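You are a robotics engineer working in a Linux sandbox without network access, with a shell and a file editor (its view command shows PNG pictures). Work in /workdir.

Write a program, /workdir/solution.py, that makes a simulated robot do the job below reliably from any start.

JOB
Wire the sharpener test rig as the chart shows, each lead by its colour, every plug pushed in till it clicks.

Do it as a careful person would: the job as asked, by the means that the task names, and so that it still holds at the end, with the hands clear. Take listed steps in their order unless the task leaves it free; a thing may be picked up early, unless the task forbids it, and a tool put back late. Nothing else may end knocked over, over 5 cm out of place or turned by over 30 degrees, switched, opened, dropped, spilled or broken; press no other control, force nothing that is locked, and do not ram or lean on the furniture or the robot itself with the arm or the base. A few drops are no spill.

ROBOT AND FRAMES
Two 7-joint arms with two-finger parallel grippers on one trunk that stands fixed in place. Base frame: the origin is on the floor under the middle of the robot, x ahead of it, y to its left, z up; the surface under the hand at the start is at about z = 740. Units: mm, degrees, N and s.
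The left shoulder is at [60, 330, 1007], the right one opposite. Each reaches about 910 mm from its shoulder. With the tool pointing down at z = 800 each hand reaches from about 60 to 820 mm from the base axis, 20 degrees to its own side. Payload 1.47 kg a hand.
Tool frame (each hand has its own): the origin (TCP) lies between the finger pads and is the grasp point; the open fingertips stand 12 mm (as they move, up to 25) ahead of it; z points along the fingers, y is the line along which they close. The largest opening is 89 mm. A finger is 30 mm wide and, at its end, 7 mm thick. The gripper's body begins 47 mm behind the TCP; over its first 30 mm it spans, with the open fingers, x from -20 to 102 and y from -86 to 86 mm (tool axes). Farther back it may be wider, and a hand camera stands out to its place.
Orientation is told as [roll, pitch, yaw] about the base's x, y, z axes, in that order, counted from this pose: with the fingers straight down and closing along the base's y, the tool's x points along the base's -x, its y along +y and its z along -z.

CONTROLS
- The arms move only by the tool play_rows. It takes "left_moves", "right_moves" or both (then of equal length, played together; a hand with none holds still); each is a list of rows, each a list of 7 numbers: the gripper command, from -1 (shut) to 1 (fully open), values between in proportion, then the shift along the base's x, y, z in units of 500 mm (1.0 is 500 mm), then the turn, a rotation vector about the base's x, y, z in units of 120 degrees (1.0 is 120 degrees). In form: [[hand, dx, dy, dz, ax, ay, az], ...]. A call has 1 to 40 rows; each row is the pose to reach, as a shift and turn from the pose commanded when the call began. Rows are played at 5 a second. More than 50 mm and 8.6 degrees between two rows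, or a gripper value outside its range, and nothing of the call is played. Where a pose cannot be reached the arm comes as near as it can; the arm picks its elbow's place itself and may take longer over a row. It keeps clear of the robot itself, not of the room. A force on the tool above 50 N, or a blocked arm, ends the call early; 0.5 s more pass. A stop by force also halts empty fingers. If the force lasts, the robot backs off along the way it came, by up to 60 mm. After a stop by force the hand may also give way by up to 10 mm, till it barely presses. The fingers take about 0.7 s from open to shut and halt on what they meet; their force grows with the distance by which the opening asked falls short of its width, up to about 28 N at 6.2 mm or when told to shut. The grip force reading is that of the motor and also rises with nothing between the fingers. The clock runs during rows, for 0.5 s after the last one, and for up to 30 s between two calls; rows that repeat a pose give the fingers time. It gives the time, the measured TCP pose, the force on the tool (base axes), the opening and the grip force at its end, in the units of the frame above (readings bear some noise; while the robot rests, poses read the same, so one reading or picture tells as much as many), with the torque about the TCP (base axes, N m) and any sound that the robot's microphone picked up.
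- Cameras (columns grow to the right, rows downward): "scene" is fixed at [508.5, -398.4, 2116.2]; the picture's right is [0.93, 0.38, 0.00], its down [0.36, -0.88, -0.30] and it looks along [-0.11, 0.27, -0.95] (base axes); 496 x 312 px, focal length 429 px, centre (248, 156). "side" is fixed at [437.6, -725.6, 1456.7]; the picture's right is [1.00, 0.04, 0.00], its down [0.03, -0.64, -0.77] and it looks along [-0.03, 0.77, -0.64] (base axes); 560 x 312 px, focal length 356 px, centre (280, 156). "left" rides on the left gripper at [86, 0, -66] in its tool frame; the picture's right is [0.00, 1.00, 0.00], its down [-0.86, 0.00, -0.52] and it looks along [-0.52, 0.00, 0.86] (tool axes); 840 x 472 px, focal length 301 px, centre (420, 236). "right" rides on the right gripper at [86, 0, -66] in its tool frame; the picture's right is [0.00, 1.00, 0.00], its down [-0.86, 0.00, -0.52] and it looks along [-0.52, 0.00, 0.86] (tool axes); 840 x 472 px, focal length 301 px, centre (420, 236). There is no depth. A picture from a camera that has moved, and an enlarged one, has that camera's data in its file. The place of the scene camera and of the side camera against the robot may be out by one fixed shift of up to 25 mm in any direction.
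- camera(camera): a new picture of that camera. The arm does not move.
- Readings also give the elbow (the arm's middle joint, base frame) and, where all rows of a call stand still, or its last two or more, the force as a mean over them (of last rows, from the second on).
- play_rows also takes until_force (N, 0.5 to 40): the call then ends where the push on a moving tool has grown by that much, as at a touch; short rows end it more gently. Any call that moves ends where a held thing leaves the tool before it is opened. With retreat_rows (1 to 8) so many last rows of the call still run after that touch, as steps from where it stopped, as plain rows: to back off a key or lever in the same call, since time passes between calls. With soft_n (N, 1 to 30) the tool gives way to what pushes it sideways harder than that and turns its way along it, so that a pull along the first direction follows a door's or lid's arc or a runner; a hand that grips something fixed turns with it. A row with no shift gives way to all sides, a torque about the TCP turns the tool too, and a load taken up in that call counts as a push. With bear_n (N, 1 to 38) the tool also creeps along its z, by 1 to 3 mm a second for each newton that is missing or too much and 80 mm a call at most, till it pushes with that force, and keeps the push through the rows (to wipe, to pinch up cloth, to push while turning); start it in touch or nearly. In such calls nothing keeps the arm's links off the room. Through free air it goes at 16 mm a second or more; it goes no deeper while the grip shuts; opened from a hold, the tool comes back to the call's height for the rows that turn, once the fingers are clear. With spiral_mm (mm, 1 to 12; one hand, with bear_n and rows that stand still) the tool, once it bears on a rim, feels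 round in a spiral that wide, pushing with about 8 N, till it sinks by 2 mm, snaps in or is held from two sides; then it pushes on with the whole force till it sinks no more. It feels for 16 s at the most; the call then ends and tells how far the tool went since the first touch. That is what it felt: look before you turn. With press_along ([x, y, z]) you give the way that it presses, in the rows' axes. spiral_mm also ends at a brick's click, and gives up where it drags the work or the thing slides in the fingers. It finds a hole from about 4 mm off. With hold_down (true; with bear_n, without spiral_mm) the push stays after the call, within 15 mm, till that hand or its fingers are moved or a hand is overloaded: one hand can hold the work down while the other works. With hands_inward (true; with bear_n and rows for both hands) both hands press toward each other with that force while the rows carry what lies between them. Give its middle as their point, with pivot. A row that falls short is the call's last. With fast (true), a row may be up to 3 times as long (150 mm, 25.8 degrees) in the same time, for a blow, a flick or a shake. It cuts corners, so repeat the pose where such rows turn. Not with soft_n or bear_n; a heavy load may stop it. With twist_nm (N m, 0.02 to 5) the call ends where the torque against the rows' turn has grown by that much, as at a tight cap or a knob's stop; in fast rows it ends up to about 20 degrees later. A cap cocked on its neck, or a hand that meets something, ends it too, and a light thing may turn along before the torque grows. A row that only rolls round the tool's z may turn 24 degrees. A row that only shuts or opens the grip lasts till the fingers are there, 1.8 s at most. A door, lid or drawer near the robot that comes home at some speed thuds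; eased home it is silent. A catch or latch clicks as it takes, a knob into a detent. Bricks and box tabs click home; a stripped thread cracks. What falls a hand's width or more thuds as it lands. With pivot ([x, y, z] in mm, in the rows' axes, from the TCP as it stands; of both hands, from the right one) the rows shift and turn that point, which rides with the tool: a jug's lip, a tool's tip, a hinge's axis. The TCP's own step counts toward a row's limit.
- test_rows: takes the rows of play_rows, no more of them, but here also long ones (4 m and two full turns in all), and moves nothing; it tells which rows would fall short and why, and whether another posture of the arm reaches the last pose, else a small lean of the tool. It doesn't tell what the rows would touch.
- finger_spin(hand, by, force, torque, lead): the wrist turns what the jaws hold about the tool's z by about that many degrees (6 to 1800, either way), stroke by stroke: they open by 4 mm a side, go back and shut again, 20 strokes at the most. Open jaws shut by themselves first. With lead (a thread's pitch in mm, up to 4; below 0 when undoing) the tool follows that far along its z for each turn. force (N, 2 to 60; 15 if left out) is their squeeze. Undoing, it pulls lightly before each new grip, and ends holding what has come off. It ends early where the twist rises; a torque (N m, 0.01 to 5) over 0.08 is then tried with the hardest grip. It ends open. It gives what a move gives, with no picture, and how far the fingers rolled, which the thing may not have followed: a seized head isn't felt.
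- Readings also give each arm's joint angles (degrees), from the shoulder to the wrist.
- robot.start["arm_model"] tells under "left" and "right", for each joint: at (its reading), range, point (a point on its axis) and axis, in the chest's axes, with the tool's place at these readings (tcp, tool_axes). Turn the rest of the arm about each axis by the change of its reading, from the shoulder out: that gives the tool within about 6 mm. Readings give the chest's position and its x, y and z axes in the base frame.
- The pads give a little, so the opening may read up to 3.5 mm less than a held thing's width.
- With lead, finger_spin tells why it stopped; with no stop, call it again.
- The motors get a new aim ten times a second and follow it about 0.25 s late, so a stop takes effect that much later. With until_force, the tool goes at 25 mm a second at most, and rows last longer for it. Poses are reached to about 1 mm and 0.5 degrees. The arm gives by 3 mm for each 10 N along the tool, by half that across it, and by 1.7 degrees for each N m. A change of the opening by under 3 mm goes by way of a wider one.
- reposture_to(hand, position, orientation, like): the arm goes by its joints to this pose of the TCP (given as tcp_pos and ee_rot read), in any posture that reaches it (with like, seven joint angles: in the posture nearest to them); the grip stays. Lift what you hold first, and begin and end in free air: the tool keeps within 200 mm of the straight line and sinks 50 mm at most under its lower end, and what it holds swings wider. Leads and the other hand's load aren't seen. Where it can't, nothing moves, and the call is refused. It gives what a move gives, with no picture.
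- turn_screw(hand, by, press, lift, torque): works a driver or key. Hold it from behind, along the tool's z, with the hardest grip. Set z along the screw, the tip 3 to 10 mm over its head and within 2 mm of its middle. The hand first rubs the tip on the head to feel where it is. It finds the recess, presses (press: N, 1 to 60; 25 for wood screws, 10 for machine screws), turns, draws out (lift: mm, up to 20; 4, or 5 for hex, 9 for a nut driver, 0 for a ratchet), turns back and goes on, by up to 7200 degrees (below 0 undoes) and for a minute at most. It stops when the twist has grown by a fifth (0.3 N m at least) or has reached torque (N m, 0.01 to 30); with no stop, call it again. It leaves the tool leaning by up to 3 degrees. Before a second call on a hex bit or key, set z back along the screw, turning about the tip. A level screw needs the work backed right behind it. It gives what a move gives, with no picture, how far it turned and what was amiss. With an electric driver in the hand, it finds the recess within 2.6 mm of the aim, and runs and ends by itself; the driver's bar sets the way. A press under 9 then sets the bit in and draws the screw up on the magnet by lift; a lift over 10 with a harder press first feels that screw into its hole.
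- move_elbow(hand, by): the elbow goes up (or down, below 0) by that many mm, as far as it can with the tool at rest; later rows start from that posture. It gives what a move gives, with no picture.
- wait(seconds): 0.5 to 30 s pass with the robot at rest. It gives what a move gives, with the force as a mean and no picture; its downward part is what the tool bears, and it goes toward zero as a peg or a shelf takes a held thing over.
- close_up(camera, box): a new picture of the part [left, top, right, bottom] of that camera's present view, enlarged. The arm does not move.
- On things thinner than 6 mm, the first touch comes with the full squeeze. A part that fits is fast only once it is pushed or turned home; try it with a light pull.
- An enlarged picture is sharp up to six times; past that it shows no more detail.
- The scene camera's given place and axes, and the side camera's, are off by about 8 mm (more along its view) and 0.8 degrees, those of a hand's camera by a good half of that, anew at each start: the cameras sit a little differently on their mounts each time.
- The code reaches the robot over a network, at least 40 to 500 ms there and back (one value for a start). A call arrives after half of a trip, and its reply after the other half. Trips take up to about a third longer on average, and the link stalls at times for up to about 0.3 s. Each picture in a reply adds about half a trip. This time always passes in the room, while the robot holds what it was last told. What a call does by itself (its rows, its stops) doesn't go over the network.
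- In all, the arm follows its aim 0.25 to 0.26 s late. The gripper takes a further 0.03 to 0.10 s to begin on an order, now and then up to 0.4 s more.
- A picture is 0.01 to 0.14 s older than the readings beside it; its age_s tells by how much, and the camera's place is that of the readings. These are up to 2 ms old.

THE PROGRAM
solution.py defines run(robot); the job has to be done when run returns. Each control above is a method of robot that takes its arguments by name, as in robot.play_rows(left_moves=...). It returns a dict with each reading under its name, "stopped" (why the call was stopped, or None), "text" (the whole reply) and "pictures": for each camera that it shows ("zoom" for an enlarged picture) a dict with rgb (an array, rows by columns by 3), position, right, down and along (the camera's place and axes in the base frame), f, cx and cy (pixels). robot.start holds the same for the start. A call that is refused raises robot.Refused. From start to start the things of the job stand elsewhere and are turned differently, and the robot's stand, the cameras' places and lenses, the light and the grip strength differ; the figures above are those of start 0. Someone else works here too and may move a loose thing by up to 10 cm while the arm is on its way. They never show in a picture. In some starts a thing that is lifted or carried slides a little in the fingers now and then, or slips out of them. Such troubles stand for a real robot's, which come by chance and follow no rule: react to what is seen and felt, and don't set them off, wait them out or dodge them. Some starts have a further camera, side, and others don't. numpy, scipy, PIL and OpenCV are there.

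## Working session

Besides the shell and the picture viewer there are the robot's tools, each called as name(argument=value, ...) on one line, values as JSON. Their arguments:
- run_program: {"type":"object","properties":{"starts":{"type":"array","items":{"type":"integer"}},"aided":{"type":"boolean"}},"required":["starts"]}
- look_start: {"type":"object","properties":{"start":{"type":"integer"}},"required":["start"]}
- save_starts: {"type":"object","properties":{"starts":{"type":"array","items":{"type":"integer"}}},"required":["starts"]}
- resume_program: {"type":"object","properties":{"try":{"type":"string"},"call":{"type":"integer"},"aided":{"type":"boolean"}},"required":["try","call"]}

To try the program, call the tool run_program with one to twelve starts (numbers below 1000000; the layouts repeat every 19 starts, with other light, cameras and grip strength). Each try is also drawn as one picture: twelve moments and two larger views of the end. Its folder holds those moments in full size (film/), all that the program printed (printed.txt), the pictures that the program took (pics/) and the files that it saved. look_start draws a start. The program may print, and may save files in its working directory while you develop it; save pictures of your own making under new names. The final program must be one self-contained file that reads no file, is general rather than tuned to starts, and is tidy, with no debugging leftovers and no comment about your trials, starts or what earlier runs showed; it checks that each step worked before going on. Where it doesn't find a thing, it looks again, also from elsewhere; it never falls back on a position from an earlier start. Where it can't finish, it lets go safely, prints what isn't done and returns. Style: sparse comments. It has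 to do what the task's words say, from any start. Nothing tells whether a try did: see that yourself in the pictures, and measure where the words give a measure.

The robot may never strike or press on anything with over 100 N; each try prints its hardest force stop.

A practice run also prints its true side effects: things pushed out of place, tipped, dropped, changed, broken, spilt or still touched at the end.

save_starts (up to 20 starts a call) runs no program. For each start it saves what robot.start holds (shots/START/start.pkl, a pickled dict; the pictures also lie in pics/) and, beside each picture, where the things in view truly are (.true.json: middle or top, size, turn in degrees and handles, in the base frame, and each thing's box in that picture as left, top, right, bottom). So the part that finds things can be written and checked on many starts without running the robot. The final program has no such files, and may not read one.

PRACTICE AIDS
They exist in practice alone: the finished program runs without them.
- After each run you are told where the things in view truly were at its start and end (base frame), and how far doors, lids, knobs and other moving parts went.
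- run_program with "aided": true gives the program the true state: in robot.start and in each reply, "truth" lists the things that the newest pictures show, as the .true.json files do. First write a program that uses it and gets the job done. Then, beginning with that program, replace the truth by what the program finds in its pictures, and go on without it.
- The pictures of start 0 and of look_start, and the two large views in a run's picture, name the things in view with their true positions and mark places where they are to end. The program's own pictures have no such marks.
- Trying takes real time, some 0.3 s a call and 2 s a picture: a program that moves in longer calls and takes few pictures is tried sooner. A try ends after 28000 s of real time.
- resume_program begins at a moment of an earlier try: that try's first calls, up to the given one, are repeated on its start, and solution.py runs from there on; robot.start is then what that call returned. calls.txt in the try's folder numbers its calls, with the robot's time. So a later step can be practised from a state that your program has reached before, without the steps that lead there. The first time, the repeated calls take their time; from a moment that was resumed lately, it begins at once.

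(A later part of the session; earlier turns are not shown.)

View /workdir/v/a.png

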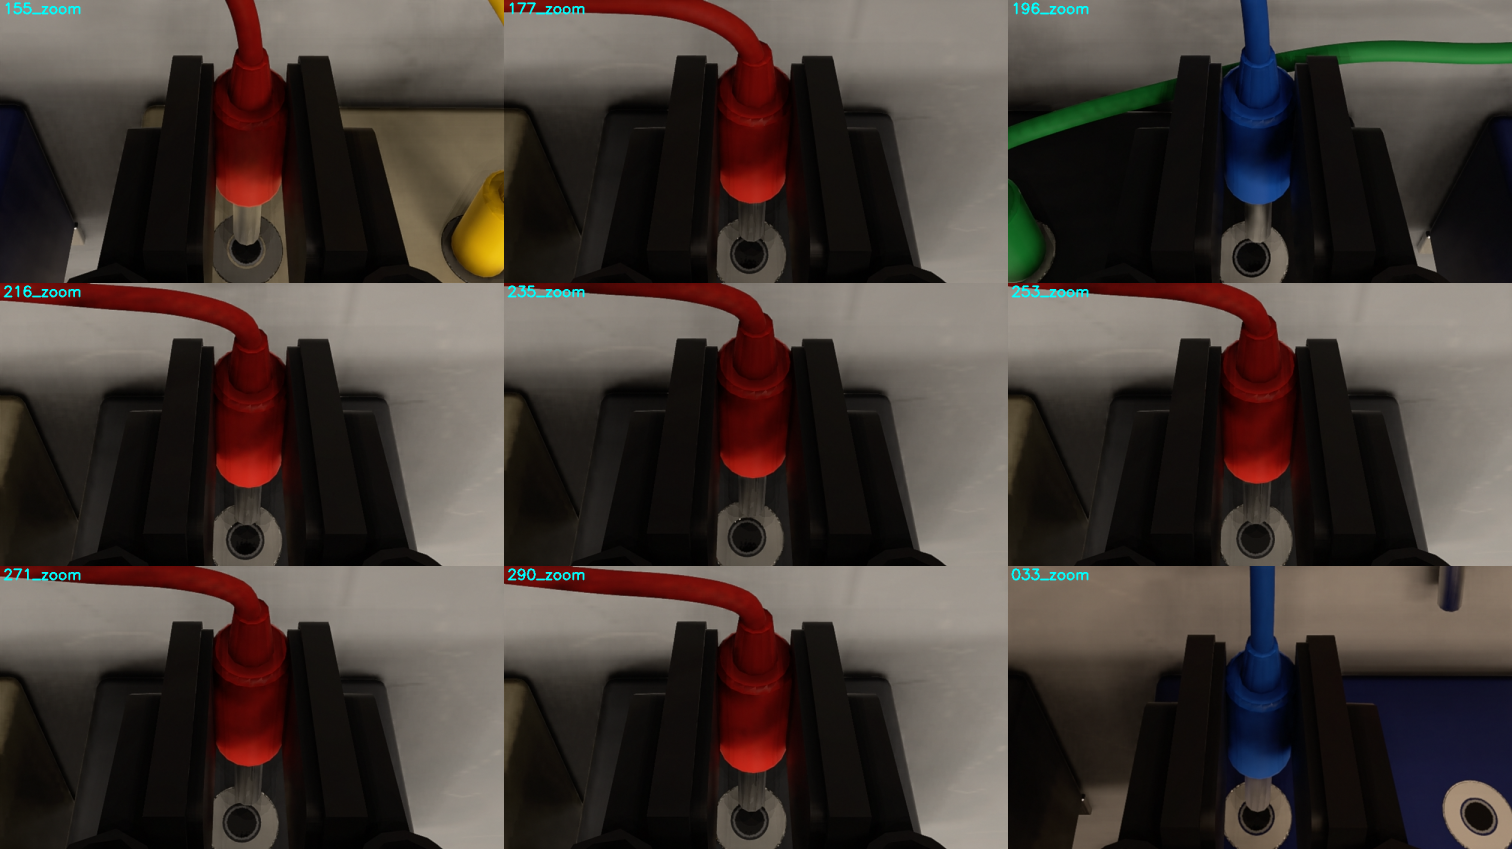

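```bash
cd /workdir; cut -c1-200 runs/011_start0/printed.txt | tail -32; echo ======; grep -v "^       Move" runs/011_start16/printed.txt | cut -c1-190
```

```text
398s #233 take_hold  -> True | at [401.  266.2 768.5  14.1   5.6] w 13.8 F [-0.5  0.6 -0.1]
400s #234 carry  -> True | at [457.4 291.1 806.3  14.    0.3] w 13.8 F [-0.1  0.  -0.3]
400s #235 held_plug  -> None | at [457.4 291.1 806.3  14.    0.3] w 13.8 F [-0.1  0.  -0.3]
400s #235 enter  -> None | at [457.4 291.1 806.3  14.    0.3] w 13.8 F [-0.1  0.  -0.3]
        #239 play_rows {'heard': 'thud'}
411s #239 set_down  -> False | at [393.  288.9 999.9  13.8  -0.1] w 19.2 F [ 0.  -0.3 -0.1]
     found red [<[477.1 257.5 747.3] y-19 p1.1>] [0.91]
--- 415s #243 home [1, 2, 3, 4, 5, 6, 7] out {1: -0.3, 2: -0.3, 3: 0.5, 4: 0.7, 5: 0.7, 6: 0.4, 7: 0.5} 2 views
       Move(89 left s0 <[477.1 257.5 747.3] y-19 p1.1> grip [467.1 261.  769.1  14.  -19.4] spot None)
       Move(170 right s0 <[477.1 257.5 747.3] y-19 p1.1> grip [467.1 261.  769.1  14.  -19.4] spot None)
419s #245 approach [Move(89 left s0 <[477.1 257.5 747.3] y-19 p1.1> grip [467.1 261.  769.1  14.  -19.4] spot None)] -> True | at [466.8 260.6 999.3  14.  -19.2] w 19.2 F [ 1.1 -0.7  1.1]
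425s #250 take_hold  -> True | at [467.8 260.1 768.5  14.  -19.9] w 14.0 F [ 0.9  0.5 -0.3]
428s #251 carry  -> True | at [456.3 289.9 807.2  14.1  -0.1] w 14.0 F [-0.9 -1.   0. ]
428s #252 held_plug  -> None | at [456.3 289.9 807.2  14.1  -0.1] w 14.0 F [-0.9 -1.   0. ]
428s #252 enter  -> None | at [456.3 289.9 807.2  14.1  -0.1] w 14.0 F [-0.9 -1.   0. ]
        #254 play_rows {'stopped': "stopped in row 4 (left hand): the force on the tool changed by as much as was asked; the commanded pose now lies on the row's line, as far along as the tool got"}
437s #256 set_down  -> False | at [ 394.   290.9 1000.6   14.     0.1] w 19.6 F [-0.3  1.1  0.1]
     found red [<[432.  262.5 747.1] y-5 p0.4>] [0.9]
--- 442s #260 home [1, 2, 3, 4, 5, 6, 7] out {1: -0.1, 2: -0.2, 3: 0.4, 4: 1.0, 5: 0.8, 6: 0.8, 7: 0.8} 2 views
       Move(345 left s0 <[432.  262.5 747.1] y-5 p0.4> grip [421.5 263.3 769.   14.   -4.5] spot None)
       Move(470 right s0 <[432.  262.5 747.1] y-5 p0.4> grip [421.5 263.3 769.   14.   -4.5] spot None)
445s #262 approach [Move(345 left s0 <[432.  262.5 747.1] y-5 p0.4> grip [421.5 263.3 769.   14.   -4.5] spot None)] -> True | at [ 421.2  263.4 1000.    13.9   -4.3] w 19.6 F [-0.5 -0.2 -0.1]
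452s #267 take_hold  -> True | at [424.9 262.8 768.4  14.   -5.6] w 13.7 F [ 0.1 -0.3  0. ]
454s #268 carry  -> True | at [456.5 290.6 808.4  14.1  -0.1] w 13.7 F [ 0.7 -1.6 -0.2]
454s #269 held_plug  -> <[465.2 290.4 784.8] y-0 p4.1> | at [456.5 290.6 808.4  14.1  -0.1] w 13.7 F [ 0.7 -1.6 -0.2]
        #270 play_rows {'stopped': "stopped in row 13 (left hand): the force on the tool changed by as much as was asked; the commanded pose now lies on the row's line, as far along as the tool got"}
461s #272 held_plug  -> <[467.9 290.2 783.2] y-0 p3.6> | at [459.  290.8 807.1  12.9  -0.1] w 13.7 F [ 0.4 -0.5  0. ]
465s #273 enter  -> [501.4 290.9 806.2  13.   -0.1] | at [482.  290.2 806.   13.2  -0. ] w 13.7 F [ 0.4 -1.1  0. ]
        #275 play_rows {'stopped': "stopped in row 5 (left hand): the force on the tool changed by as much as was asked; the commanded pose now lies on the row's line, as far along as the tool got", '
470s #276 push_home  -> True | at [504.8 290.  805.3  12.8  -0. ] w 13.7 F [ 1.2 -3.2 -3.2]
--- 478s #282 home [0, 1, 2, 3, 4, 5, 6, 7] out {0: 0.6, 1: -0.4, 2: -0.3, 3: 0.6, 4: 0.9, 5: 0.9, 6: 0.5, 7: 0.4} 2 views
real 939
======
21s #13 survey  -> None | at [ 527.2  -98.9 1060.7   31.8   -0.9] w 88.8 F [-0.1  0.3 -0.7]
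21s #14 read_chart  -> None | at [ 527.2  -98.9 1060.7   31.8   -0.9] w 88.8 F [-0.1  0.3 -0.7]
     found red [<[606.  267.1 745.5] y10 p-1.4>, <[621.3 157.7 745.8] y9 p-1.1>] [0.99, 0.99]
     found yellow [<[594.4 311.2 745.7] y17 p-0.0>, <[627.  205.7 746. ] y17 p-0.6>] [0.99, 0.99]
     found green [<[542.7 -82.3 746.4] y-8 p1.4>, <[ 527.  -191.3  746.1] y-8 p0.4>] [0.99, 0.99]
     found blue [<[522.4 169.6 746.5] y10 p-1.7>, <[539.7  61.  746.2] y10 p-0.3>] [0.98, 0.99]
--- 35s #19 home [] out {} 2 views
48s #22 approach [Move(187 left s4 <[627.  205.7 746. ] y17 p-0.6> grip [616.9 202.6 767.9  14.   17.5] spot None)] -> True | at [ 617.4  202.3 1000.2   14.1   17.6] w 88.9 F [ 1.2 -0.3  0.1
        #26 play_rows {'stopped': "stopped in row 6 (left hand): the force on the tool changed by as much as was asked; the commanded pose now lies on the row's line, as far along as the too
56s #27 take_hold  -> True | at [617.8 204.7 768.3  14.   16.8] w 13.8 F [ 0.  -0.2  0.5]
59s #28 carry  -> True | at [606.8 117.  806.3  14.    0.2] w 13.8 F [0.7 0.3 0.3]
59s #29 held_plug  -> <[617.3 116.6 783.4] y0 p0.2> | at [606.8 117.  806.3  14.    0.2] w 13.8 F [0.7 0.3 0.3]
63s #30 enter  -> [649.4 119.5 806.6  13.8  -0. ] | at [629.9 120.5 806.4  13.6  -0.3] w 13.8 F [-1.4 -0.9 -0.3]
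        #31 play_rows {'heard': 'snap'}
66s #32 push_home  -> True | at [651.  120.2 805.8  13.5  -0.4] w 13.8 F [ 1.3 -2.3 -2.8]
     found red [<[605.3 266.8 746.5] y9 p0.1>, <[620.4 157.9 746.4] y8 p0.2>] [0.99, 0.99]
     found yellow [<[594.8 308.1 746.2] y32 p-0.0>] [0.98]
     found green [<[541.9 -81.6 747.1] y-8 p0.6>, <[ 526.2 -190.6  747. ] y-9 p-0.5>] [0.98, 0.98]
     found blue [<[522.  170.2 747.2] y10 p-0.9>, <[538.9  61.6 746.8] y9 p0.7>] [0.93, 0.99]
--- 75s #38 home [4] out {4: 1.3} 2 views
82s #40 approach [Move(63 left s1 <[594.8 308.1 746.2] y32 p-0.0> grip [585.9 302.5 768.1  14.   32.5] spot None)] -> True | at [ 585.9  303.4 1001.1   14.    32.7] w 19.6 F [-0.1  0.6  0. ]
90s #45 take_hold  -> True | at [585.6 302.4 768.2  14.   32.7] w 14.1 F [-0.3 -0.1  0.7]
93s #46 carry  -> True | at [606.7 339.5 805.   14.   -0.2] w 14.1 F [-0.1 -0.2 -0.4]
93s #47 held_plug  -> <[620.8 338.7 781.4] y-0 p1.3> | at [606.7 339.5 805.   14.   -0.2] w 14.1 F [-0.1 -0.2 -0.4]
97s #48 enter  -> [646.2 340.  807.3  13.   -0. ] | at [626.4 340.6 807.   13.   -0.1] w 14.1 F [-0.8 -1.3  1.1]
        #49 play_rows {'heard': 'snap'}
101s #50 push_home  -> True | at [648.6 340.3 805.6  12.9  -0.2] w 14.1 F [ 1.4 -2.3 -2.3]
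     found red [<[605.1 266.6 746.5] y8 p0.5>, <[620.5 157.7 746.5] y8 p-1.6>] [0.99, 0.97]
     found green [<[541.9 -81.8 747.3] y-8 p0.2>, <[ 526.2 -190.7  747.2] y-9 p0.1>] [0.99, 0.98]
     found blue [<[521.9 170.  747.2] y10 p-0.5>, <[538.8  61.4 746.9] y9 p1.0>] [0.99, 0.99]
--- 112s #56 home [1, 4] out {1: 0.3, 4: 1.2} 2 views
117s #58 approach [Move(232 left s3 <[541.9 -81.8 747.3] y-8 p0.2> grip [531.4 -80.3 769.1  14.   -8.4] spot None)] -> True | at [ 531.4  -80.3 1000.    14.    -8.5] w 19.6 F [ 0.2 -0.7  0.1
124s #63 take_hold  -> True | at [534.2 -77.3 768.7  14.1  -7.9] w 14.0 F [-0.9  0.5 -0.2]
129s #64 carry  -> True | at [606.9 180.  807.7  14.1   0.1] w 14.0 F [-0.9 -0.1  0.2]
129s #65 held_plug  -> <[620.7 179.1 782. ] y-0 p1.8> | at [606.9 180.  807.7  14.1   0.1] w 14.0 F [-0.9 -0.1  0.2]
132s #66 enter  -> [646.6 180.2 809.1  13.   -0. ] | at [625.9 179.6 808.6  12.8   0.1] w 14.0 F [-0.5  0.6 -1.5]
        #67 play_rows {'heard': 'snap'}
136s #68 push_home  -> True | at [650.3 179.6 807.2  12.8   0.2] w 14.0 F [ 0.2  2.1 -3.7]
     found red [<[605.  266.5 747.2] y8 p0.1>, <[620.3 157.8 746.9] y8 p-0.8>] [0.99, 0.97]
     found green [<[509.3 -55.8 747. ] y-76 p-0.4>] [0.99]
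     found blue [<[522.  169.9 747.8] y9 p-0.8>, <[538.9  61.6 747.4] y9 p1.0>] [0.96, 0.99]
--- 147s #74 home [1, 3, 4] out {1: 0.7, 3: 2.1, 4: 1.5} 2 views
156s #77 approach [Move(64 right s6 <[509.3 -55.8 747. ] y-76 p-0.4> grip [506.7 -45.6 768.9  14.  -75.7] spot None)] -> True | at [506.6 -44.9 999.4  14.  -76. ] w 88.8 F [-0.9  0.1  0.1]
164s #82 take_hold  -> True | at [507.9 -44.2 767.9  14.  -75.6] w 14.0 F [-0.5  0.9  0.3]
168s #83 carry  -> True | at [606.9 -46.5 804.4  14.2   0.2] w 14.0 F [ 0.7 -0.2 -0.1]
168s #84 held_plug  -> <[624.1 -47.7 778.6] y0 p3.3> | at [606.9 -46.5 804.4  14.2   0.2] w 14.0 F [ 0.7 -0.2 -0.1]
172s #85 enter  -> [643.  -45.4 808.3  13.   -0. ] | at [623.  -44.6 807.1  12.9  -0.3] w 14.0 F [-0.4  0.1 -0.4]
        #87 play_rows {'heard': 'snap'}
178s #88 push_home  -> True | at [651.4 -45.  803.9  12.4  -0.1] w 14.0 F [ 5.9  3.2 -7.5]
     found red [<[605.8 265.8 747.4] y10 p-1.6>, <[621.2 157.2 746.9] y10 p-0.7>] [0.99, 0.88]
     found blue [<[522.9 169.4 747.6] y10 p-1.9>, <[539.8  60.9 747.1] y10 p-0.8>] [0.99, 0.9]
--- 188s #94 home [1, 3, 4, 6] out {1: -0.7, 3: 0.8, 4: 0.7, 6: 0.9} 2 views
199s #97 approach [Move(297 left s0 <[605.8 265.8 747.4] y10 p-1.6> grip [595.5 263.9 769.3  14.   10.3] spot None)] -> True | at [595.  263.2 999.9  14.2  10.3] w 19.5 F [ 0.1 -0.5  0.1]
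207s #102 take_hold  -> True | at [595.  265.4 770.2  14.    8.4] w 14.3 F [-0.3  0.3  0.2]
211s #103 carry  -> True | at [606.4 440.7 806.1  14.1  -0.2] w 14.3 F [-0.3 -0.7  1.1]
211s #104 held_plug  -> <[618.5 439.8 781.6] y-0 p0.7> | at [606.4 440.7 806.1  14.1  -0.2] w 14.3 F [-0.3 -0.7  1.1]
214s #105 enter  -> [648.3 440.5 808.3  13.4  -0. ] | at [629.6 440.2 809.   13.2  -0.2] w 14.3 F [-2.  -1.  -0.7]
        #106 play_rows {'heard': 'snap'}
218s #107 push_home  -> True | at [649.3 440.5 808.2  13.6  -0.2] w 14.3 F [ 3.7 -2.1 -3.3]
     found red [<[626.1 144.8 748.5] y-55 p1.7>] [0.89]
     found blue [<[578.3 249.3 747.1] y16 p-3.1>, <[542.6  61.9 747.7] y-19 p0.7>] [0.96, 0.9]
     found red [<[627.2 144.3 747.3] y-54 p2.0>] [0.89]
     found blue [<[578.9 249.5 746.3] y17 p-3.1>, <[543.1  61.5 746.8] y-19 p0.2>] [0.95, 0.89]
--- 242s #118 home [0, 1, 3, 4, 6] out {0: 0.6, 1: 0.4, 3: 1.5, 4: 1.0, 6: 1.6} 4 views
257s #120 approach [Move(610 right s7 <[543.1  61.5 746.8] y-19 p0.2> grip [510.1  73.2 764.7   0.  -21.6] spot <[ 553.6 -105.4  745.7] y-0 p0.0>)] -> True | at [ 510.5   72.6 1000.2    0.  
265s #125 take_hold  -> True | at [512.6  74.2 766.4  -0.  -22.1] w 7.2 F [ 0.2  0.4 -0.8]
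269s #126 carry  -> True | at [ 518.7 -104.4  779.2    0.2   -3.3] w 7.2 F [0.3 0.8 0.3]
        #127 play_rows {'stopped': "stopped in row 3 (right hand): the force on the tool changed by as much as was asked; the commanded pose now lies on the row's line, as far along as the t
274s #129 set_down  -> True | at [ 517.4 -107.7  996.6   -0.1   -2.9] w 19.8 F [-0.8 -0.4 -1.4]
     found red [<[621.6 151.9 748.3] y-63 p4.2>] [0.9]
     found blue [<[550.2  68.4 747.1] y25 p-0.1>, <[ 551.  -107.   747.1] y-0 p0.4>] [0.9, 0.99]
--- 282s #133 home [0, 1, 3, 4, 6] out {0: 0.1, 1: -0.5, 3: 1.1, 4: 0.8, 6: 1.5} 2 views
287s #135 approach [Move(166 right s7 <[ 551.  -107.   747.1] y-0 p0.4> grip [ 540.5 -107.   768.9   14.    -0.2] spot None)] -> True | at [ 540.8 -107.   999.6   13.9   -0.4] w 19.8 F [-0.7
295s #140 take_hold  -> True | at [ 541.8 -107.   768.1   14.    -0. ] w 13.9 F [-0.1  0.1 -1. ]
298s #141 carry  -> True | at [ 606.2 -161.4  804.6   14.     0.1] w 13.9 F [-0.7 -0.5 -0.1]
298s #142 held_plug  -> <[ 620.1 -162.6  780. ] y0 p1.2> | at [ 606.2 -161.4  804.6   14.     0.1] w 13.9 F [-0.7 -0.5 -0.1]
302s #143 enter  -> [ 646.2 -160.3  808.4   13.    -0. ] | at [ 626.3 -160.2  807.5   13.1   -0.2] w 13.9 F [-1.3  2.  -1.2]
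        #144 play_rows {'heard': 'snap'}
305s #145 push_home  -> True | at [ 650.  -160.   806.4   13.2   -0.3] w 13.9 F [ 1.7  3.6 -2.8]
     found red [<[622.4 152.5 746.4] y-63 p4.1>] [0.9]
     found blue [<[551.7  60.3 747.1] y57 p-0.4>] [0.85]
     found red [<[621.7 152.8 747.3] y-63 p4.4>] [0.9]
     found blue [<[551.5  60.7 746.2] y56 p0.6>] [0.86]
--- 328s #156 home [0, 1, 3, 4, 6, 7] out {0: 0.6, 1: 0.4, 3: 1.4, 4: 1.0, 6: 1.5, 7: 1.3} 4 views
342s #158 approach [Move(640 left s5 <[551.5  60.7 746.2] y56 p0.6> grip [522.   14.3 764.7   0.   56.4] spot <[553.6 -81.4 745.7] y-0 p0.0>)] -> True | at [ 522.5   14.3 1000.4    0.2   56.
349s #163 take_hold  -> True | at [521.1  14.  765.2  -0.1  56.5] w 3.1 F [-0.1 -0.7 -0.1]
353s #164 carry  -> True | at [499.7 -84.3 781.7   0.2  -0. ] w 3.1 F [ 1.1 -0.1  0.5]
358s #167 set_down  -> True | at [496.2 -83.3 997.5   0.   -0.1] w 20.4 F [ 0.1  0.4 -0.7]
     found red [<[622.1 152.1 747.5] y-62 p2.2>] [0.89]
     found blue [<[555.7 -62.7 746.8] y16 p0.4>] [0.99]
--- 364s #171 home [0, 1, 3, 4, 6, 7] out {0: 0.3, 1: -0.1, 3: 1.3, 4: 0.9, 6: 1.1, 7: 1.3} 2 views
370s #173 approach [Move(49 left s5 <[555.7 -62.7 746.8] y16 p0.4> grip [545.6 -65.6 768.6  14.   15.9] spot None)] -> True | at [ 545.6  -65.2 1000.5   14.2   15.8] w 20.4 F [ 0.1 -0.1  0.1
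378s #178 take_hold  -> True | at [546.9 -67.8 768.5  14.1  16.3] w 14.1 F [ 0.1 -0.9  1.2]
382s #179 carry  -> True | at [607.6  15.7 805.3  14.   -0.3] w 14.1 F [ 0.3 -0.3  0.1]
382s #180 held_plug  -> <[623.2  15.1 780.5] y0 p2.6> | at [607.6  15.7 805.3  14.   -0.3] w 14.1 F [ 0.3 -0.3  0.1]
        #181 play_rows {'stopped': "stopped in row 10 (left hand): the force on the tool changed by as much as was asked; the commanded pose now lies on the row's line, as far along as the t
387s #183 held_plug  -> <[615.5  13.5 784.1] y0 p0.7> | at [601.7  13.8 808.3  12.9  -0.2] w 14.1 F [ 0.  -0.3 -0.4]
        #184 play_rows {'stopped': "stopped in row 12 (left hand): the force on the tool changed by as much as was asked; the commanded pose now lies on the row's line, as far along as the t
392s #186 held_plug  -> <[615.8  12.2 782.8] y0 p1.3> | at [601.4  12.8 806.9  13.   -0.3] w 14.1 F [-0.1 -1.2 -0.1]
396s #187 enter  -> [645.2  13.8 804.8  13.   -0. ] | at [628.5  14.1 806.2  13.5   0.3] w 14.1 F [-1.7  1.7  2.9]
        #188 play_rows {'stopped': "stopped in row 6 (left hand): the force on the tool changed by as much as was asked; the commanded pose now lies on the row's line, as far along as the to
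402s #190 push_home  -> False | at [643.7  14.6 804.9  12.9   0.1] w 13.5 F [3.2 0.1 0.6]
     found red [<[621.9 152.1 747.8] y-61 p1.9>] [0.89]
--- 412s #196 home [0, 1, 3, 4, 6, 7] out {0: 0.9, 1: 0.6, 3: 1.8, 4: 1.4, 5: 6.2, 6: 1.6, 7: 1.6} 2 views
417s #198 approach [Move(49 left s5 <[653.5  14.2 785. ] y1 p1.8> grip [642.9  14.1 806.7  14.    0.7] spot None)] -> True | at [631.8  20.  999.4  14.    0.8] w 19.5 F [-0.4  0.1 -0.2]
425s #203 take_hold  -> True | at [642.8  14.  807.5  13.9   0.9] w 13.5 F [-1.5  2.8  0.4]
        #204 play_rows {'heard': 'snap'}
428s #205 push_home  -> True | at [648.1  14.1 807.3  13.9   0.8] w 13.5 F [3.5 1.7 0.4]
     found red [<[621.6 152.1 748.5] y-61 p1.7>] [0.9]
     found red [<[622.2 151.6 747.7] y-62 p2.0>] [0.89]
--- 452s #216 home [0, 1, 3, 4, 5, 6, 7] out {0: 0.5, 1: 0.3, 3: 1.3, 4: 0.9, 5: 1.2, 6: 1.3, 7: 1.3} 4 views
        #218 test_rows {'right hand would fall short': 'row 1, 2, 3, 4, 5 (row 1: the arm is stretched; short by 78.0 mm and 0.0 degrees; another posture of the arm reaches the last pose)'}
        #220 test_rows {'right hand would fall short': 'row 1, 2, 3, 4, 5 (row 1: the arm is stretched; short by 78.0 mm and 0.0 degrees; another posture of the arm reaches the last pose)'}
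461s #220 approach [Move(756 right s2 <[622.2 151.6 747.7] y-62 p2.0> grip [601.3 191.4 764.7   0.  -58.6] spot <[487.9 281.7 745.7] y-0 p0.0>)] -> False | at [528.5 121.  999.7  -0.2 -58.7]
        #222 test_rows {'right hand would fall short': 'row 1, 2, 3, 4, 5 (row 1: the arm is stretched; short by 83.0 mm and 0.0 degrees; another posture of the arm reaches the last pose)'}
        #224 test_rows {'right hand would fall short': 'row 1, 2, 3, 4 (row 1: the arm is stretched; short by 81.0 mm and 0.0 degrees; another posture of the arm reaches the last pose)'}
465s #224 approach [Move(774 right s2 <[622.2 151.6 747.7] y-62 p2.0> grip [596.1 199.9 764.7   0.  -58.6] spot <[487.9 281.7 745.7] y-0 p0.0>)] -> False | at [522.1 127.4 999.8  -0.2 -58.7]
        #226 test_rows {'right hand would fall short': 'row 1, 2, 3, 4 (row 1: the arm is stretched; short by 84.0 mm and 0.0 degrees; another posture of the arm reaches the last pose)'}
        #228 test_rows {'right hand would fall short': 'row 1, 2, 3, 4 (row 1: the arm is stretched; short by 87.0 mm and 0.0 degrees; another posture of the arm reaches the last pose)'}
469s #228 approach [Move(791 right s2 <[622.2 151.6 747.7] y-62 p2.0> grip [590.9 208.5 764.7   0.  -58.6] spot <[487.9 281.7 745.7] y-0 p0.0>)] -> False | at [ 516.4  133.3 1000.1   -0.1  -
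        #230 test_rows {'right hand would fall short': 'row 1, 2, 3, 4 (row 1: the arm is stretched; short by 90.0 mm and 0.0 degrees; another posture of the arm reaches the last pose)'}
        #232 test_rows {'right hand would fall short': 'row 1, 2, 3, 4 (row 1: the arm is stretched; short by 90.0 mm and 0.0 degrees; another posture of the arm reaches the last pose)'}
473s #232 approach [Move(808 right s2 <[622.2 151.6 747.7] y-62 p2.0> grip [585.2 216.7 764.7   0.  -55.6] spot <[487.9 281.7 745.7] y-0 p0.0>)] -> False | at [510.4 139.  999.4  -0.1 -55.9]
        #234 test_rows {'right hand would fall short': 'row 1, 2, 3, 4 (row 1: the arm is stretched; short by 93.0 mm and 0.0 degrees; another posture of the arm reaches the last pose)'}
        #236 test_rows {'right hand would fall short': 'row 1, 2, 3, 4 (row 1: the arm is stretched; short by 94.0 mm and 0.0 degrees; another posture of the arm reaches the last pose)'}
476s #236 approach [Move(825 right s2 <[622.2 151.6 747.7] y-62 p2.0> grip [579.6 225.  764.7   0.  -55.6] spot <[487.9 281.7 745.7] y-0 p0.0>)] -> False | at [504.9 144.1 999.7  -0.1 -55.8]
        #238 test_rows {'right hand would fall short': 'row 1, 2, 3, 4 (row 1: the arm is stretched; short by 97.0 mm and 0.0 degrees; another posture of the arm reaches the last pose)'}
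        #240 test_rows {'right hand would fall short': 'row 1, 2, 3, 4 (row 1: the arm is stretched; short by 95.0 mm and 0.0 degrees; another posture of the arm reaches the last pose)'}
480s #240 approach [Move(1798 right s2 <[622.2 151.6 747.7] y-62 p2.0> grip [573.5 232.9 764.7   0.  -52.6] spot <[487.9 281.7 745.7] y-0 p0.0>)] -> False | at [498.6 150.  999.5  -0.1 -52.6
        #242 test_rows {'right hand would fall short': 'row 1, 2, 3, 4 (row 1: the arm is stretched; short by 98.0 mm and 0.0 degrees; another posture of the arm reaches the last pose)'}
        #244 test_rows {'right hand would fall short': 'row 1, 2, 3, 4 (row 1: the arm is stretched; short by 98.0 mm and 0.0 degrees; another posture of the arm reaches the last pose)'}
484s #244 approach [Move(1951 right s2 <[622.2 151.6 747.7] y-62 p2.0> grip [567.4 240.9 764.7   0.  -52.6] spot <[487.9 281.7 745.7] y-0 p0.0>)] -> False | at [ 492.4  155.9 1000.5    0.   
491s #247 approach [Move(1992 left s2 <[622.2 151.6 747.7] y-62 p2.0> grip [553.8 267.3 764.7   0.  106.4] spot <[487.9 281.7 745.7] y-0 p0.0>)] -> True | at [552.9 268.1 999.8  -0.2 106.5] 
499s #252 take_hold  -> True | at [554.2 267.  767.   -0.1 106.4] w 3.6 F [-0.3 -0.1  3. ]
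        #253 play_rows {'heard': 'pop, pop'}
503s #253 carry  -> True | at [354.9 275.9 774.6  -0.  167.7] w 3.2 F [ 0.3  1.  -0.4]
508s #256 set_down  -> True | at [352.8 278.6 998.8  -0.1 168.1] w 20.1 F [0.  0.5 0.6]
     found red [<[490.7 346.  747. ] y-32 p0.8>, <[484.7 262.3 746.8] y-8 p0.7>] [0.98, 0.99]
     found yellow [<[594.6 317.7 745.9] y35 p0.2>] [0.97]
--- 516s #260 home [3, 4, 5, 6, 7] out {3: 1.6, 4: 1.3, 5: 1.4, 6: 1.4, 7: 1.6} 2 views
521s #262 approach [Move(63 left s1 <[594.6 317.7 745.9] y35 p0.2> grip [586.  311.7 767.7  14.   35.2] spot None)] -> True | at [586.3 311.3 999.6  13.9  35. ] w 20.1 F [ 0.1 -0.8  0.4]
529s #267 take_hold  -> True | at [588.5 311.9 768.7  13.9  35.2] w 14.3 F [-1.3 -0.4 -0.8]
532s #268 carry  -> True | at [606.3 339.8 806.   14.1  -0. ] w 14.3 F [ 0.  -0.1 -0.9]
532s #269 held_plug  -> <[619.4 338.9 781.4] y0 p3.5> | at [606.3 339.8 806.   14.1  -0. ] w 14.3 F [ 0.  -0.1 -0.9]
536s #270 enter  -> [647.3 340.3 806.6  13.   -0. ] | at [628.  340.  806.1  13.    0.1] w 14.3 F [ 0.7 -1.1  1.3]
        #272 play_rows {'stopped': "stopped in row 6 (left hand): the force on the tool changed by as much as was asked; the commanded pose now lies on the row's line, as far along as the to
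542s #273 push_home  -> True | at [655.1 339.9 803.8  11.2   0.2] w 14.3 F [-0.6  0.4  1.5]
     found red [<[490.5 346.7 746.6] y-32 p1.1>, <[469.7 246.5 746.3] y-15 p0.4>] [0.98, 0.99]
--- 552s #279 home [1, 3, 4, 5, 6, 7] out {1: 0.2, 3: 1.7, 4: 1.3, 5: 1.3, 6: 1.3, 7: 1.5} 2 views
557s #281 approach [Move(246 left s2 <[469.7 246.5 746.3] y-15 p0.4> grip [459.5 249.2 768.1  14.  -14.9] spot None)] -> True | at [ 460.   249.6 1000.6   14.   -14.9] w 19.9 F [-0.9 -0.4  1
        #285 play_rows {'stopped': "stopped in row 5 (left hand): the force on the tool changed by as much as was asked; the commanded pose now lies on the row's line, as far along as the to
564s #286 take_hold  -> True | at [461.5 250.3 768.2  13.8 -14.7] w 13.5 F [ 0.5  0.3 -0.3]
568s #287 carry  -> True | at [609.5 280.5 808.6  14.2  -0.2] w 13.5 F [-0.2  0.  -0.1]
568s #288 held_plug  -> <[622.1 279.6 784.9] y-0 p2.4> | at [609.5 280.5 808.6  14.2  -0.2] w 13.5 F [-0.2  0.  -0.1]
        #289 play_rows {'stopped': "stopped in row 10 (left hand): the force on the tool changed by as much as was asked; the commanded pose now lies on the row's line, as far along as the t
573s #291 held_plug  -> <[618.9 278.9 782. ] y-0 p1.3> | at [606.5 280.1 806.   13.2  -0.2] w 13.5 F [-0.1 -0.1 -0.2]
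577s #292 enter  -> [647.6 280.4 806.8  13.   -0. ] | at [626.  280.3 807.   13.   -0. ] w 13.5 F [-0.5 -2.1 -1. ]
        #293 play_rows {'heard': 'snap'}
581s #294 push_home  -> True | at [650.5 280.3 806.6  13.1  -0.3] w 13.5 F [ 4.8 -3.7 -3.2]
     found red [<[528.7 397.9 746.5] y34 p-1.1>] [0.95]
--- 592s #300 home [1, 2, 3, 4, 5, 6, 7] out {1: 0.6, 2: 0.7, 3: 2.0, 4: 1.7, 5: 1.8, 6: 1.7, 7: 1.9} 2 views
596s #302 approach [Move(92 left s0 <[528.7 397.9 746.5] y34 p-1.1> grip [519.9 392.1 768.5  14.   33.6] spot None)] -> True | at [519.3 392.  999.7  14.   33.6] w 19.6 F [ 0.3  0.1 -0.8]
603s #307 take_hold  -> True | at [521.  392.2 768.2  14.   32.7] w 13.5 F [-0.2  0.2  0.5]
606s #308 carry  -> True | at [605.3 439.7 802.2  14.1  -0.3] w 14.2 F [-0.7 -0.5 -0.6]
606s #309 held_plug  -> <[616.7 439.5 779.7] y-0 p0.8> | at [605.3 439.7 802.2  14.1  -0.3] w 14.2 F [-0.7 -0.5 -0.6]
611s #310 enter  -> [648.9 439.8 806.4  13.3  -0. ] | at [631.2 440.  807.3  12.9  -0. ] w 13.5 F [-3.7 -0.8 -1.5]
        #311 play_rows {'heard': 'snap'}
614s #312 push_home  -> True | at [649.6 440.2 806.6  13.2   0.1] w 13.5 F [ 8.7  0.  -5.9]
--- 624s #318 home [0, 1, 2, 3, 4, 5, 6, 7] out {0: 1.1, 1: 0.6, 2: 0.7, 3: 2.1, 4: 1.3, 5: 1.6, 6: 1.3, 7: 1.6} 2 views
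real 983
```

```bash
cd /workdir; ls runs/011_start16/pics | tail -8;  ls runs/011_start0/pics | tail -8; ls runs/011_start16/film; cat mont.py
```

```text
348_left.json
348_left.png
353_zoom.json
353_zoom.png
361_left.json
361_left.png
363_left.json
363_left.png
308_zoom.json
308_zoom.png
311_zoom.json
311_zoom.png
319_left.json
319_left.png
322_left.json
322_left.png
00_0s.png
01_28s.png
02_56s.png
03_89s.png
04_119s.png
05_153s.png
06_195s.png
07_257s.png
08_325s.png
09_424s.png
10_526s.png
11_625s.png
import sys, cv2, numpy as np
def mont(ims, out, cols=3, scale=1.0, rot=False):
    ims = [cv2.resize(i, None, fx=scale, fy=scale, interpolation=cv2.INTER_AREA) if scale != 1 else i for i in ims]
    if rot: ims = [i[::-1, ::-1] for i in ims]
    h = max(i.shape[0] for i in ims); w = max(i.shape[1] for i in ims)
    W = np.zeros((h * ((len(ims) + cols - 1) // cols), w * cols, 3), np.uint8)
    for k, i in enumerate(ims):
        W[h * (k // cols):h * (k // cols) + i.shape[0], w * (k % cols):w * (k % cols) + i.shape[1]] = i
    cv2.imwrite(out, W)
if __name__ == '__main__':
    out, cols, scale = sys.argv[1], int(sys.argv[2]), float(sys.argv[3])
    ims = []
    for f in sys.argv[4:]:
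        i = cv2.imread(f); cv2.putText(i, f.split('/')[-1][:-4], (5, 22), 0, 0.8, (255, 255, 0), 2); ims.append(i)
    mont(ims, out, cols, scale)
```

View /workdir/runs/011_start16/film.png

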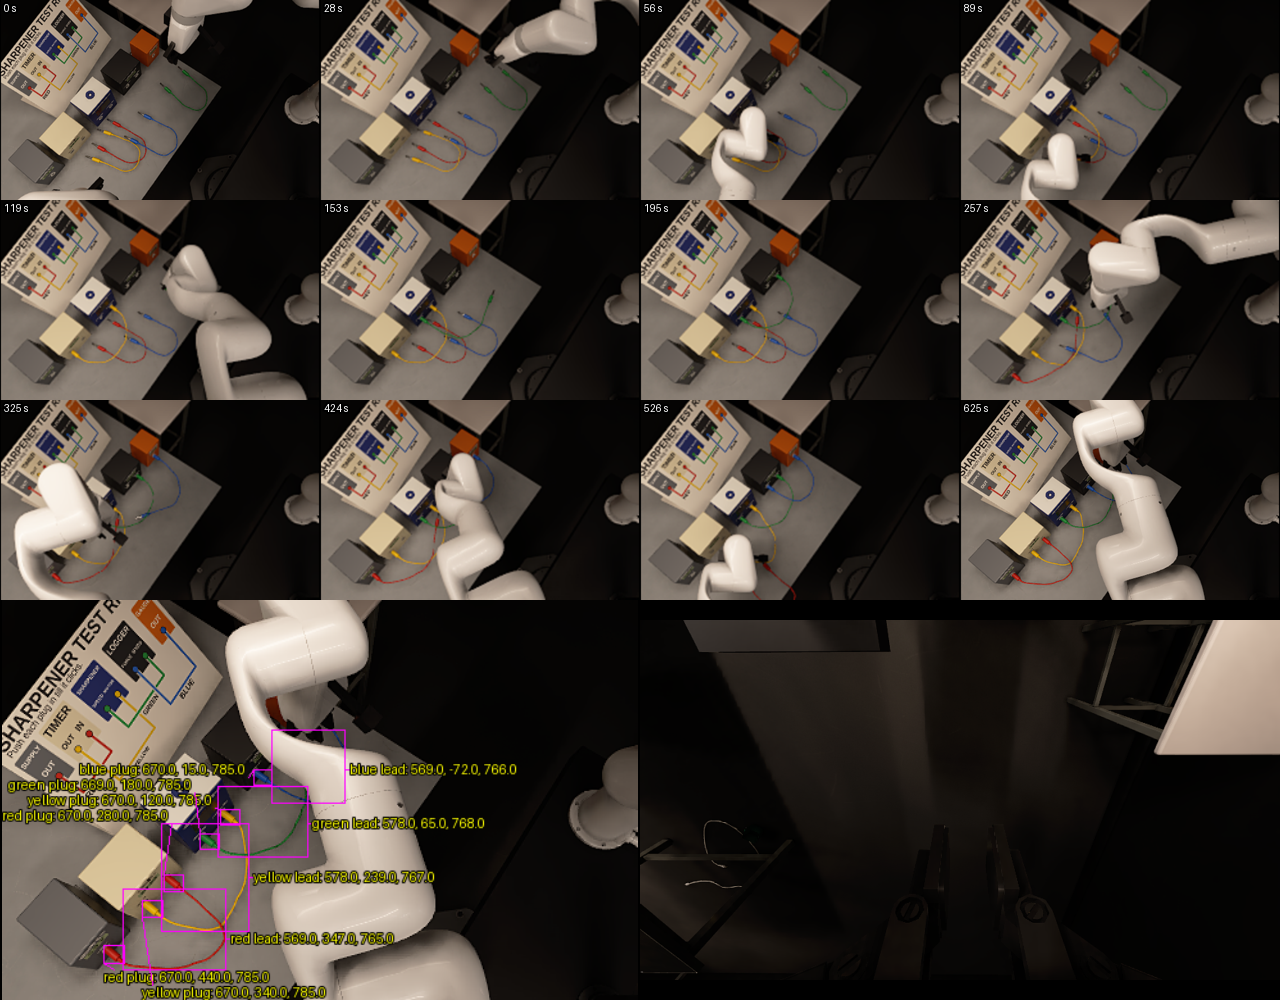

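```bash
cd /workdir; cat > t17.py <<'E'
import json, glob, numpy as np, re
F={0:(524,0),1:(574,-50),2:(525,0),3:(577,150),4:(572,-50),5:(630,5),6:(679,55),7:(521,-5),8:(619,50),9:(526,-50),10:(575,0),11:(626,155),12:(671,55),13:(678,40),14:(525,5),15:(530,50),16:(675,150),17:(576,55),18:(525,100)}
for s in range(19):
    seen={}
    for f in glob.glob(f'shots/{s}/pics/*.true.json'):
        d=json.load(open(f))
        for t in (d if isinstance(d,list) else d.get('things',d)):
            if s==0 and not seen: pass
            if 'plug' in t['name']:
                p=t.get('middle'); seen[(t['name'].split()[0],tuple(p))]=t
    out=[]
    for (n,p),t in sorted(seen.items(), key=lambda kv:(kv[0][0],-kv[0][1][1])):
        yaw=t.get('turn',t.get('yaw'))
        if isinstance(yaw,list): yaw=yaw[-1]
        h=(yaw+90+180)%360-180
        c=np.array(p[:2])-10*np.array([np.cos(np.radians(h)),np.sin(np.radians(h))])
        out.append(f'{n[0]}({F[s][0]-c[0]:3.0f},{c[1]-F[s][1]:4.0f},{h:3.0f})')
    print(f'{s:2}',' '.join(out))
E
python3 t17.py || (f=$(ls shots/0/pics/*.true.json | head -1); head -c 900 $f)
```

```text
{"time_s": 0.0, "things": [{"name": "red lead", "centre": [366.0, -48.0, 743.0], "corners": [[451.0, -89.0, 747.0], [432.0, 20.0, 747.0], [322.0, -17.0, 742.0], [334.0, -93.0, 742.0]], "top_z": 747.0, "box": [249, 73, 342, 176]}, {"name": "red plug", "centre": [464.0, 25.0, 747.0], "size": [14.0, 14.0, 70.0], "yaw": -80.0, "tilt": 90, "foot_top_z": [740.0, 754.0], "box": [338, 164, 355, 205]}, {"name": "red plug", "centre": [484.0, -83.0, 747.0], "size": [14.0, 14.0, 70.0], "yaw": -80.0, "tilt": 90, "foot_top_z": [740.0, 754.0], "box": [272, 175, 292, 215]}, {"name": "yellow lead", "centre": [331.0, 145.0, 743.0], "corners": [[425.0, 145.0, 747.0], [360.0, 234.0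, 747.0], [275.0, 153.0, 742.0], [322.0, 88.0, 742.0]], "top_z": 747.0, "box": [379, 45, 483, 161]}, {"name": "yellow plug", "centre": [386.0, 254.0, 747.0], "size": [14.0, 14.0, 70.0], "yaw": -54.0, "tilt": 90, "foot_top_z": [740Traceback (most recent call last):
  File "/workdir/t17.py", line 10, in <module>
    p=t.get('middle'); seen[(t['name'].split()[0],tuple(p))]=t
                                                  ~~~~~^^^
TypeError: 'NoneType' object is not iterable
```

```bash
cd /workdir; python3 mont.py v/a.png 2 1 runs/011_start0/pics/319_left.png runs/011_start0/pics/322_left.png runs/011_start16/pics/361_left.png runs/011_start16/pics/363_left.png
```

```text
(no output)
```

View /workdir/v/a.png

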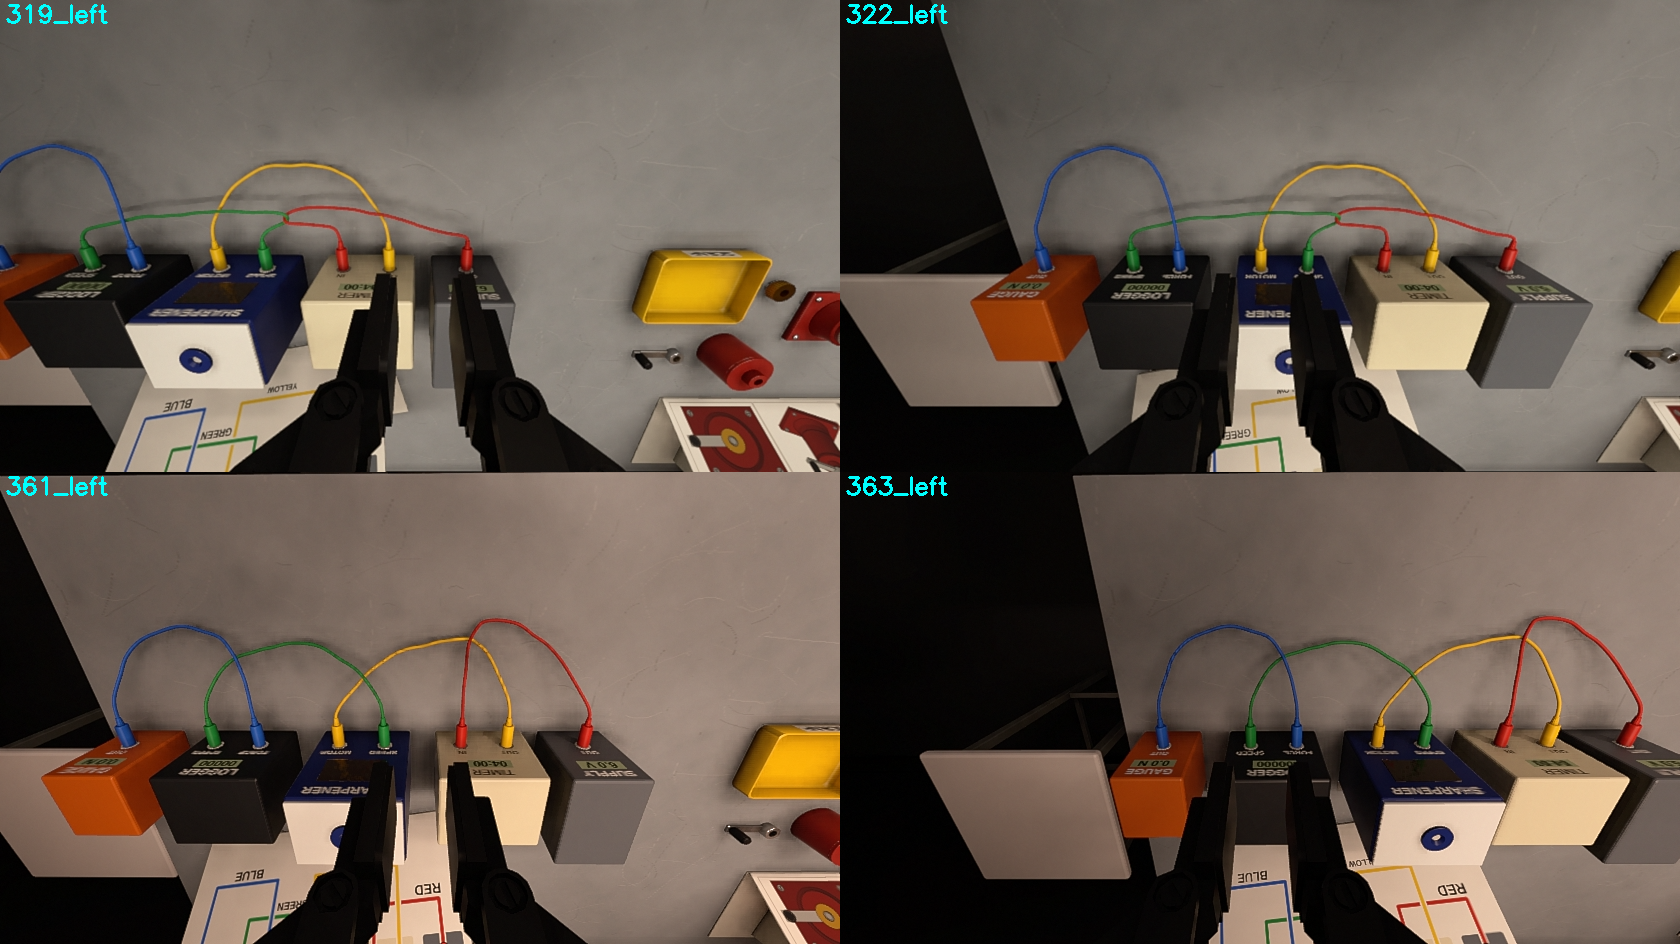

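```bash
cd /workdir; sed -i "s/p=t.get('middle')/p=t['centre']/" t17.py; python3 t17.py; grep -n "" runs/011_start0/calls.txt | sed -n 234,243p | cut -c1-200
```

```text
 0 b(134, -38, 22) b( 94,-139, 20) g( 98,-202,-25) g(153,-294,-30) r( 70,  23, 10) r( 50, -85, 10) y(146, 248, 36) y( 81, 159, 36)
 1 b(155, -32, 10) b(135,-140, 10) g(109,-227,-27) g(158,-325,-27) r( 42,  21, 22) r(  2, -81, 22) y(106, 227, 12) y( 83, 120, 12)
 2 b( 70, -75,  5) b( 61,-184,  5) g( 62,-239, -5) g( 71,-349, -5) r(106, 121, 10) r( 87,  13, 10) y(123, 322, 17) y( 91, 217, 17)
 3 b( 70, -30, -1) b( 72,-140, -1) g(113,-218, 15) g( 85,-324, 15) r(114, 116,  1) r(112,   6,  1) y(103, 302, 14) y( 77, 195, 14)
 4 b( 94, -67, -1) b(101,-176, -2) g(198, -90,  7) g(187,-199,  7) r( 81,  -6, 10) r( 56,-113, 12) y(199, 157, 22) y(158,  55, 22)
 5 b(150, -56,  9) b(133,-164,  9) g(113,-114,-20) g(153,-220,-19) r(135, 119,  3) r(127,   9,  3) y(163, 174,-14) y(192,  64,-15)
 6 b( 68, -51, -3) b( 74,-161, -3) g( 64,-106, -3) g( 73,-216, -4) r(149,  16,-16) r(177, -81, -8) y(106, 204, 13) y( 81,  97, 13)
 7 b( 77, -57,-18) b(110,-162,-15) g(125,-114,  8) g(105,-222, 10) r(120, 115, 11) r(101,   6, 10) y( 58, 185, -6) y( 70,  75, -6)
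 8 b(158, -56, 27) b(108,-154, 27) g(174,-215, 17) g(142,-320, 17) r( 37, 106,-19) r( 72,   2,-19) y(122, 302,  4) y(114, 192,  4)
 9 b( 84, -41, -9) b(103,-149, -9) g(122,-108, 15) g( 85,-217, 16) r( 56, 116,-24) r(102,  13,-24) y( 63, 268, -1) y( 72, 158,  1)
10 b( 90, -54,-14) b(116,-161,-14) g(228,-198, 29) g(175,-294, 29) r( 65, 110,  0) r( 65,   0,  0) y(119, 170, -6) y(129,  62, -7)
11 b( 79, -67, 17) b( 48,-172, 17) g(156,-214,-38) g(223,-301,-38) r(137, 126,  4) r(130,  16,  5) y(197, 180, 19) y(161,  87, 19)
12 b( 58, -84,  5) b( 48,-193,  5) g(123,-241,  3) g(117,-351,  3) r(152,  91,  1) r(150, -19,  1) y(107, 309, 21) y( 69, 206, 21)
13 b( 39,-106,-21) b( 78,-208,-21) g(176,-270, 11) g(154,-378, 12) r( 79,  64,-26) r(127, -35,-26) y( 86, 282,-28) y(137, 185,-27)
14 b( 59, -42,-28) b(110,-139,-28) g(205,-130,  4) g(197,-238,  4) r( 59, 119,-23) r(101,  17,-23) y(100, 309, 12) y( 77, 202, 12)
15 b(178,  49,  2) b(174, -61,  2) g( 83,-231,-27) g(132,-329,-27) r(128,  99, -1) r(129, -12, -1) y(161, 254, -7) y(174, 144, -7)
16 b(152,  20,  9) b(135, -88,  9) g(132,-231, -8) g(147,-340, -8) r( 69, 118,  8) r( 54,   9,  8) y( 81, 162, 17) y( 49,  57, 17)
17 b( 97, -56, -7) b(107,-166, -2) g( 98,-111,-16) g(154,-208,-17) r( 98, 102,-28) r(150,   5,-28) y(176, 257, -6) y(187, 148, -6)
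18 b(197,  35, 20) b(161, -69, 19) g(143,-207,-29) g(195,-304,-29) r( 74, 119,  0) r( 74,   9,  0) y(171, 285, 26) y(122, 186, 26)
234:234 400.4 s play_rows
235:235 400.6 s close_up
236:236 404.6 s play_rows
237:237 406.6 s play_rows
238:238 408.5 s play_rows
239:239 410.8 s play_rows
240:240 412.4 s reposture_to
241:241 412.7 s camera
242:242 415.2 s reposture_to
243:243 415.5 s camera
```

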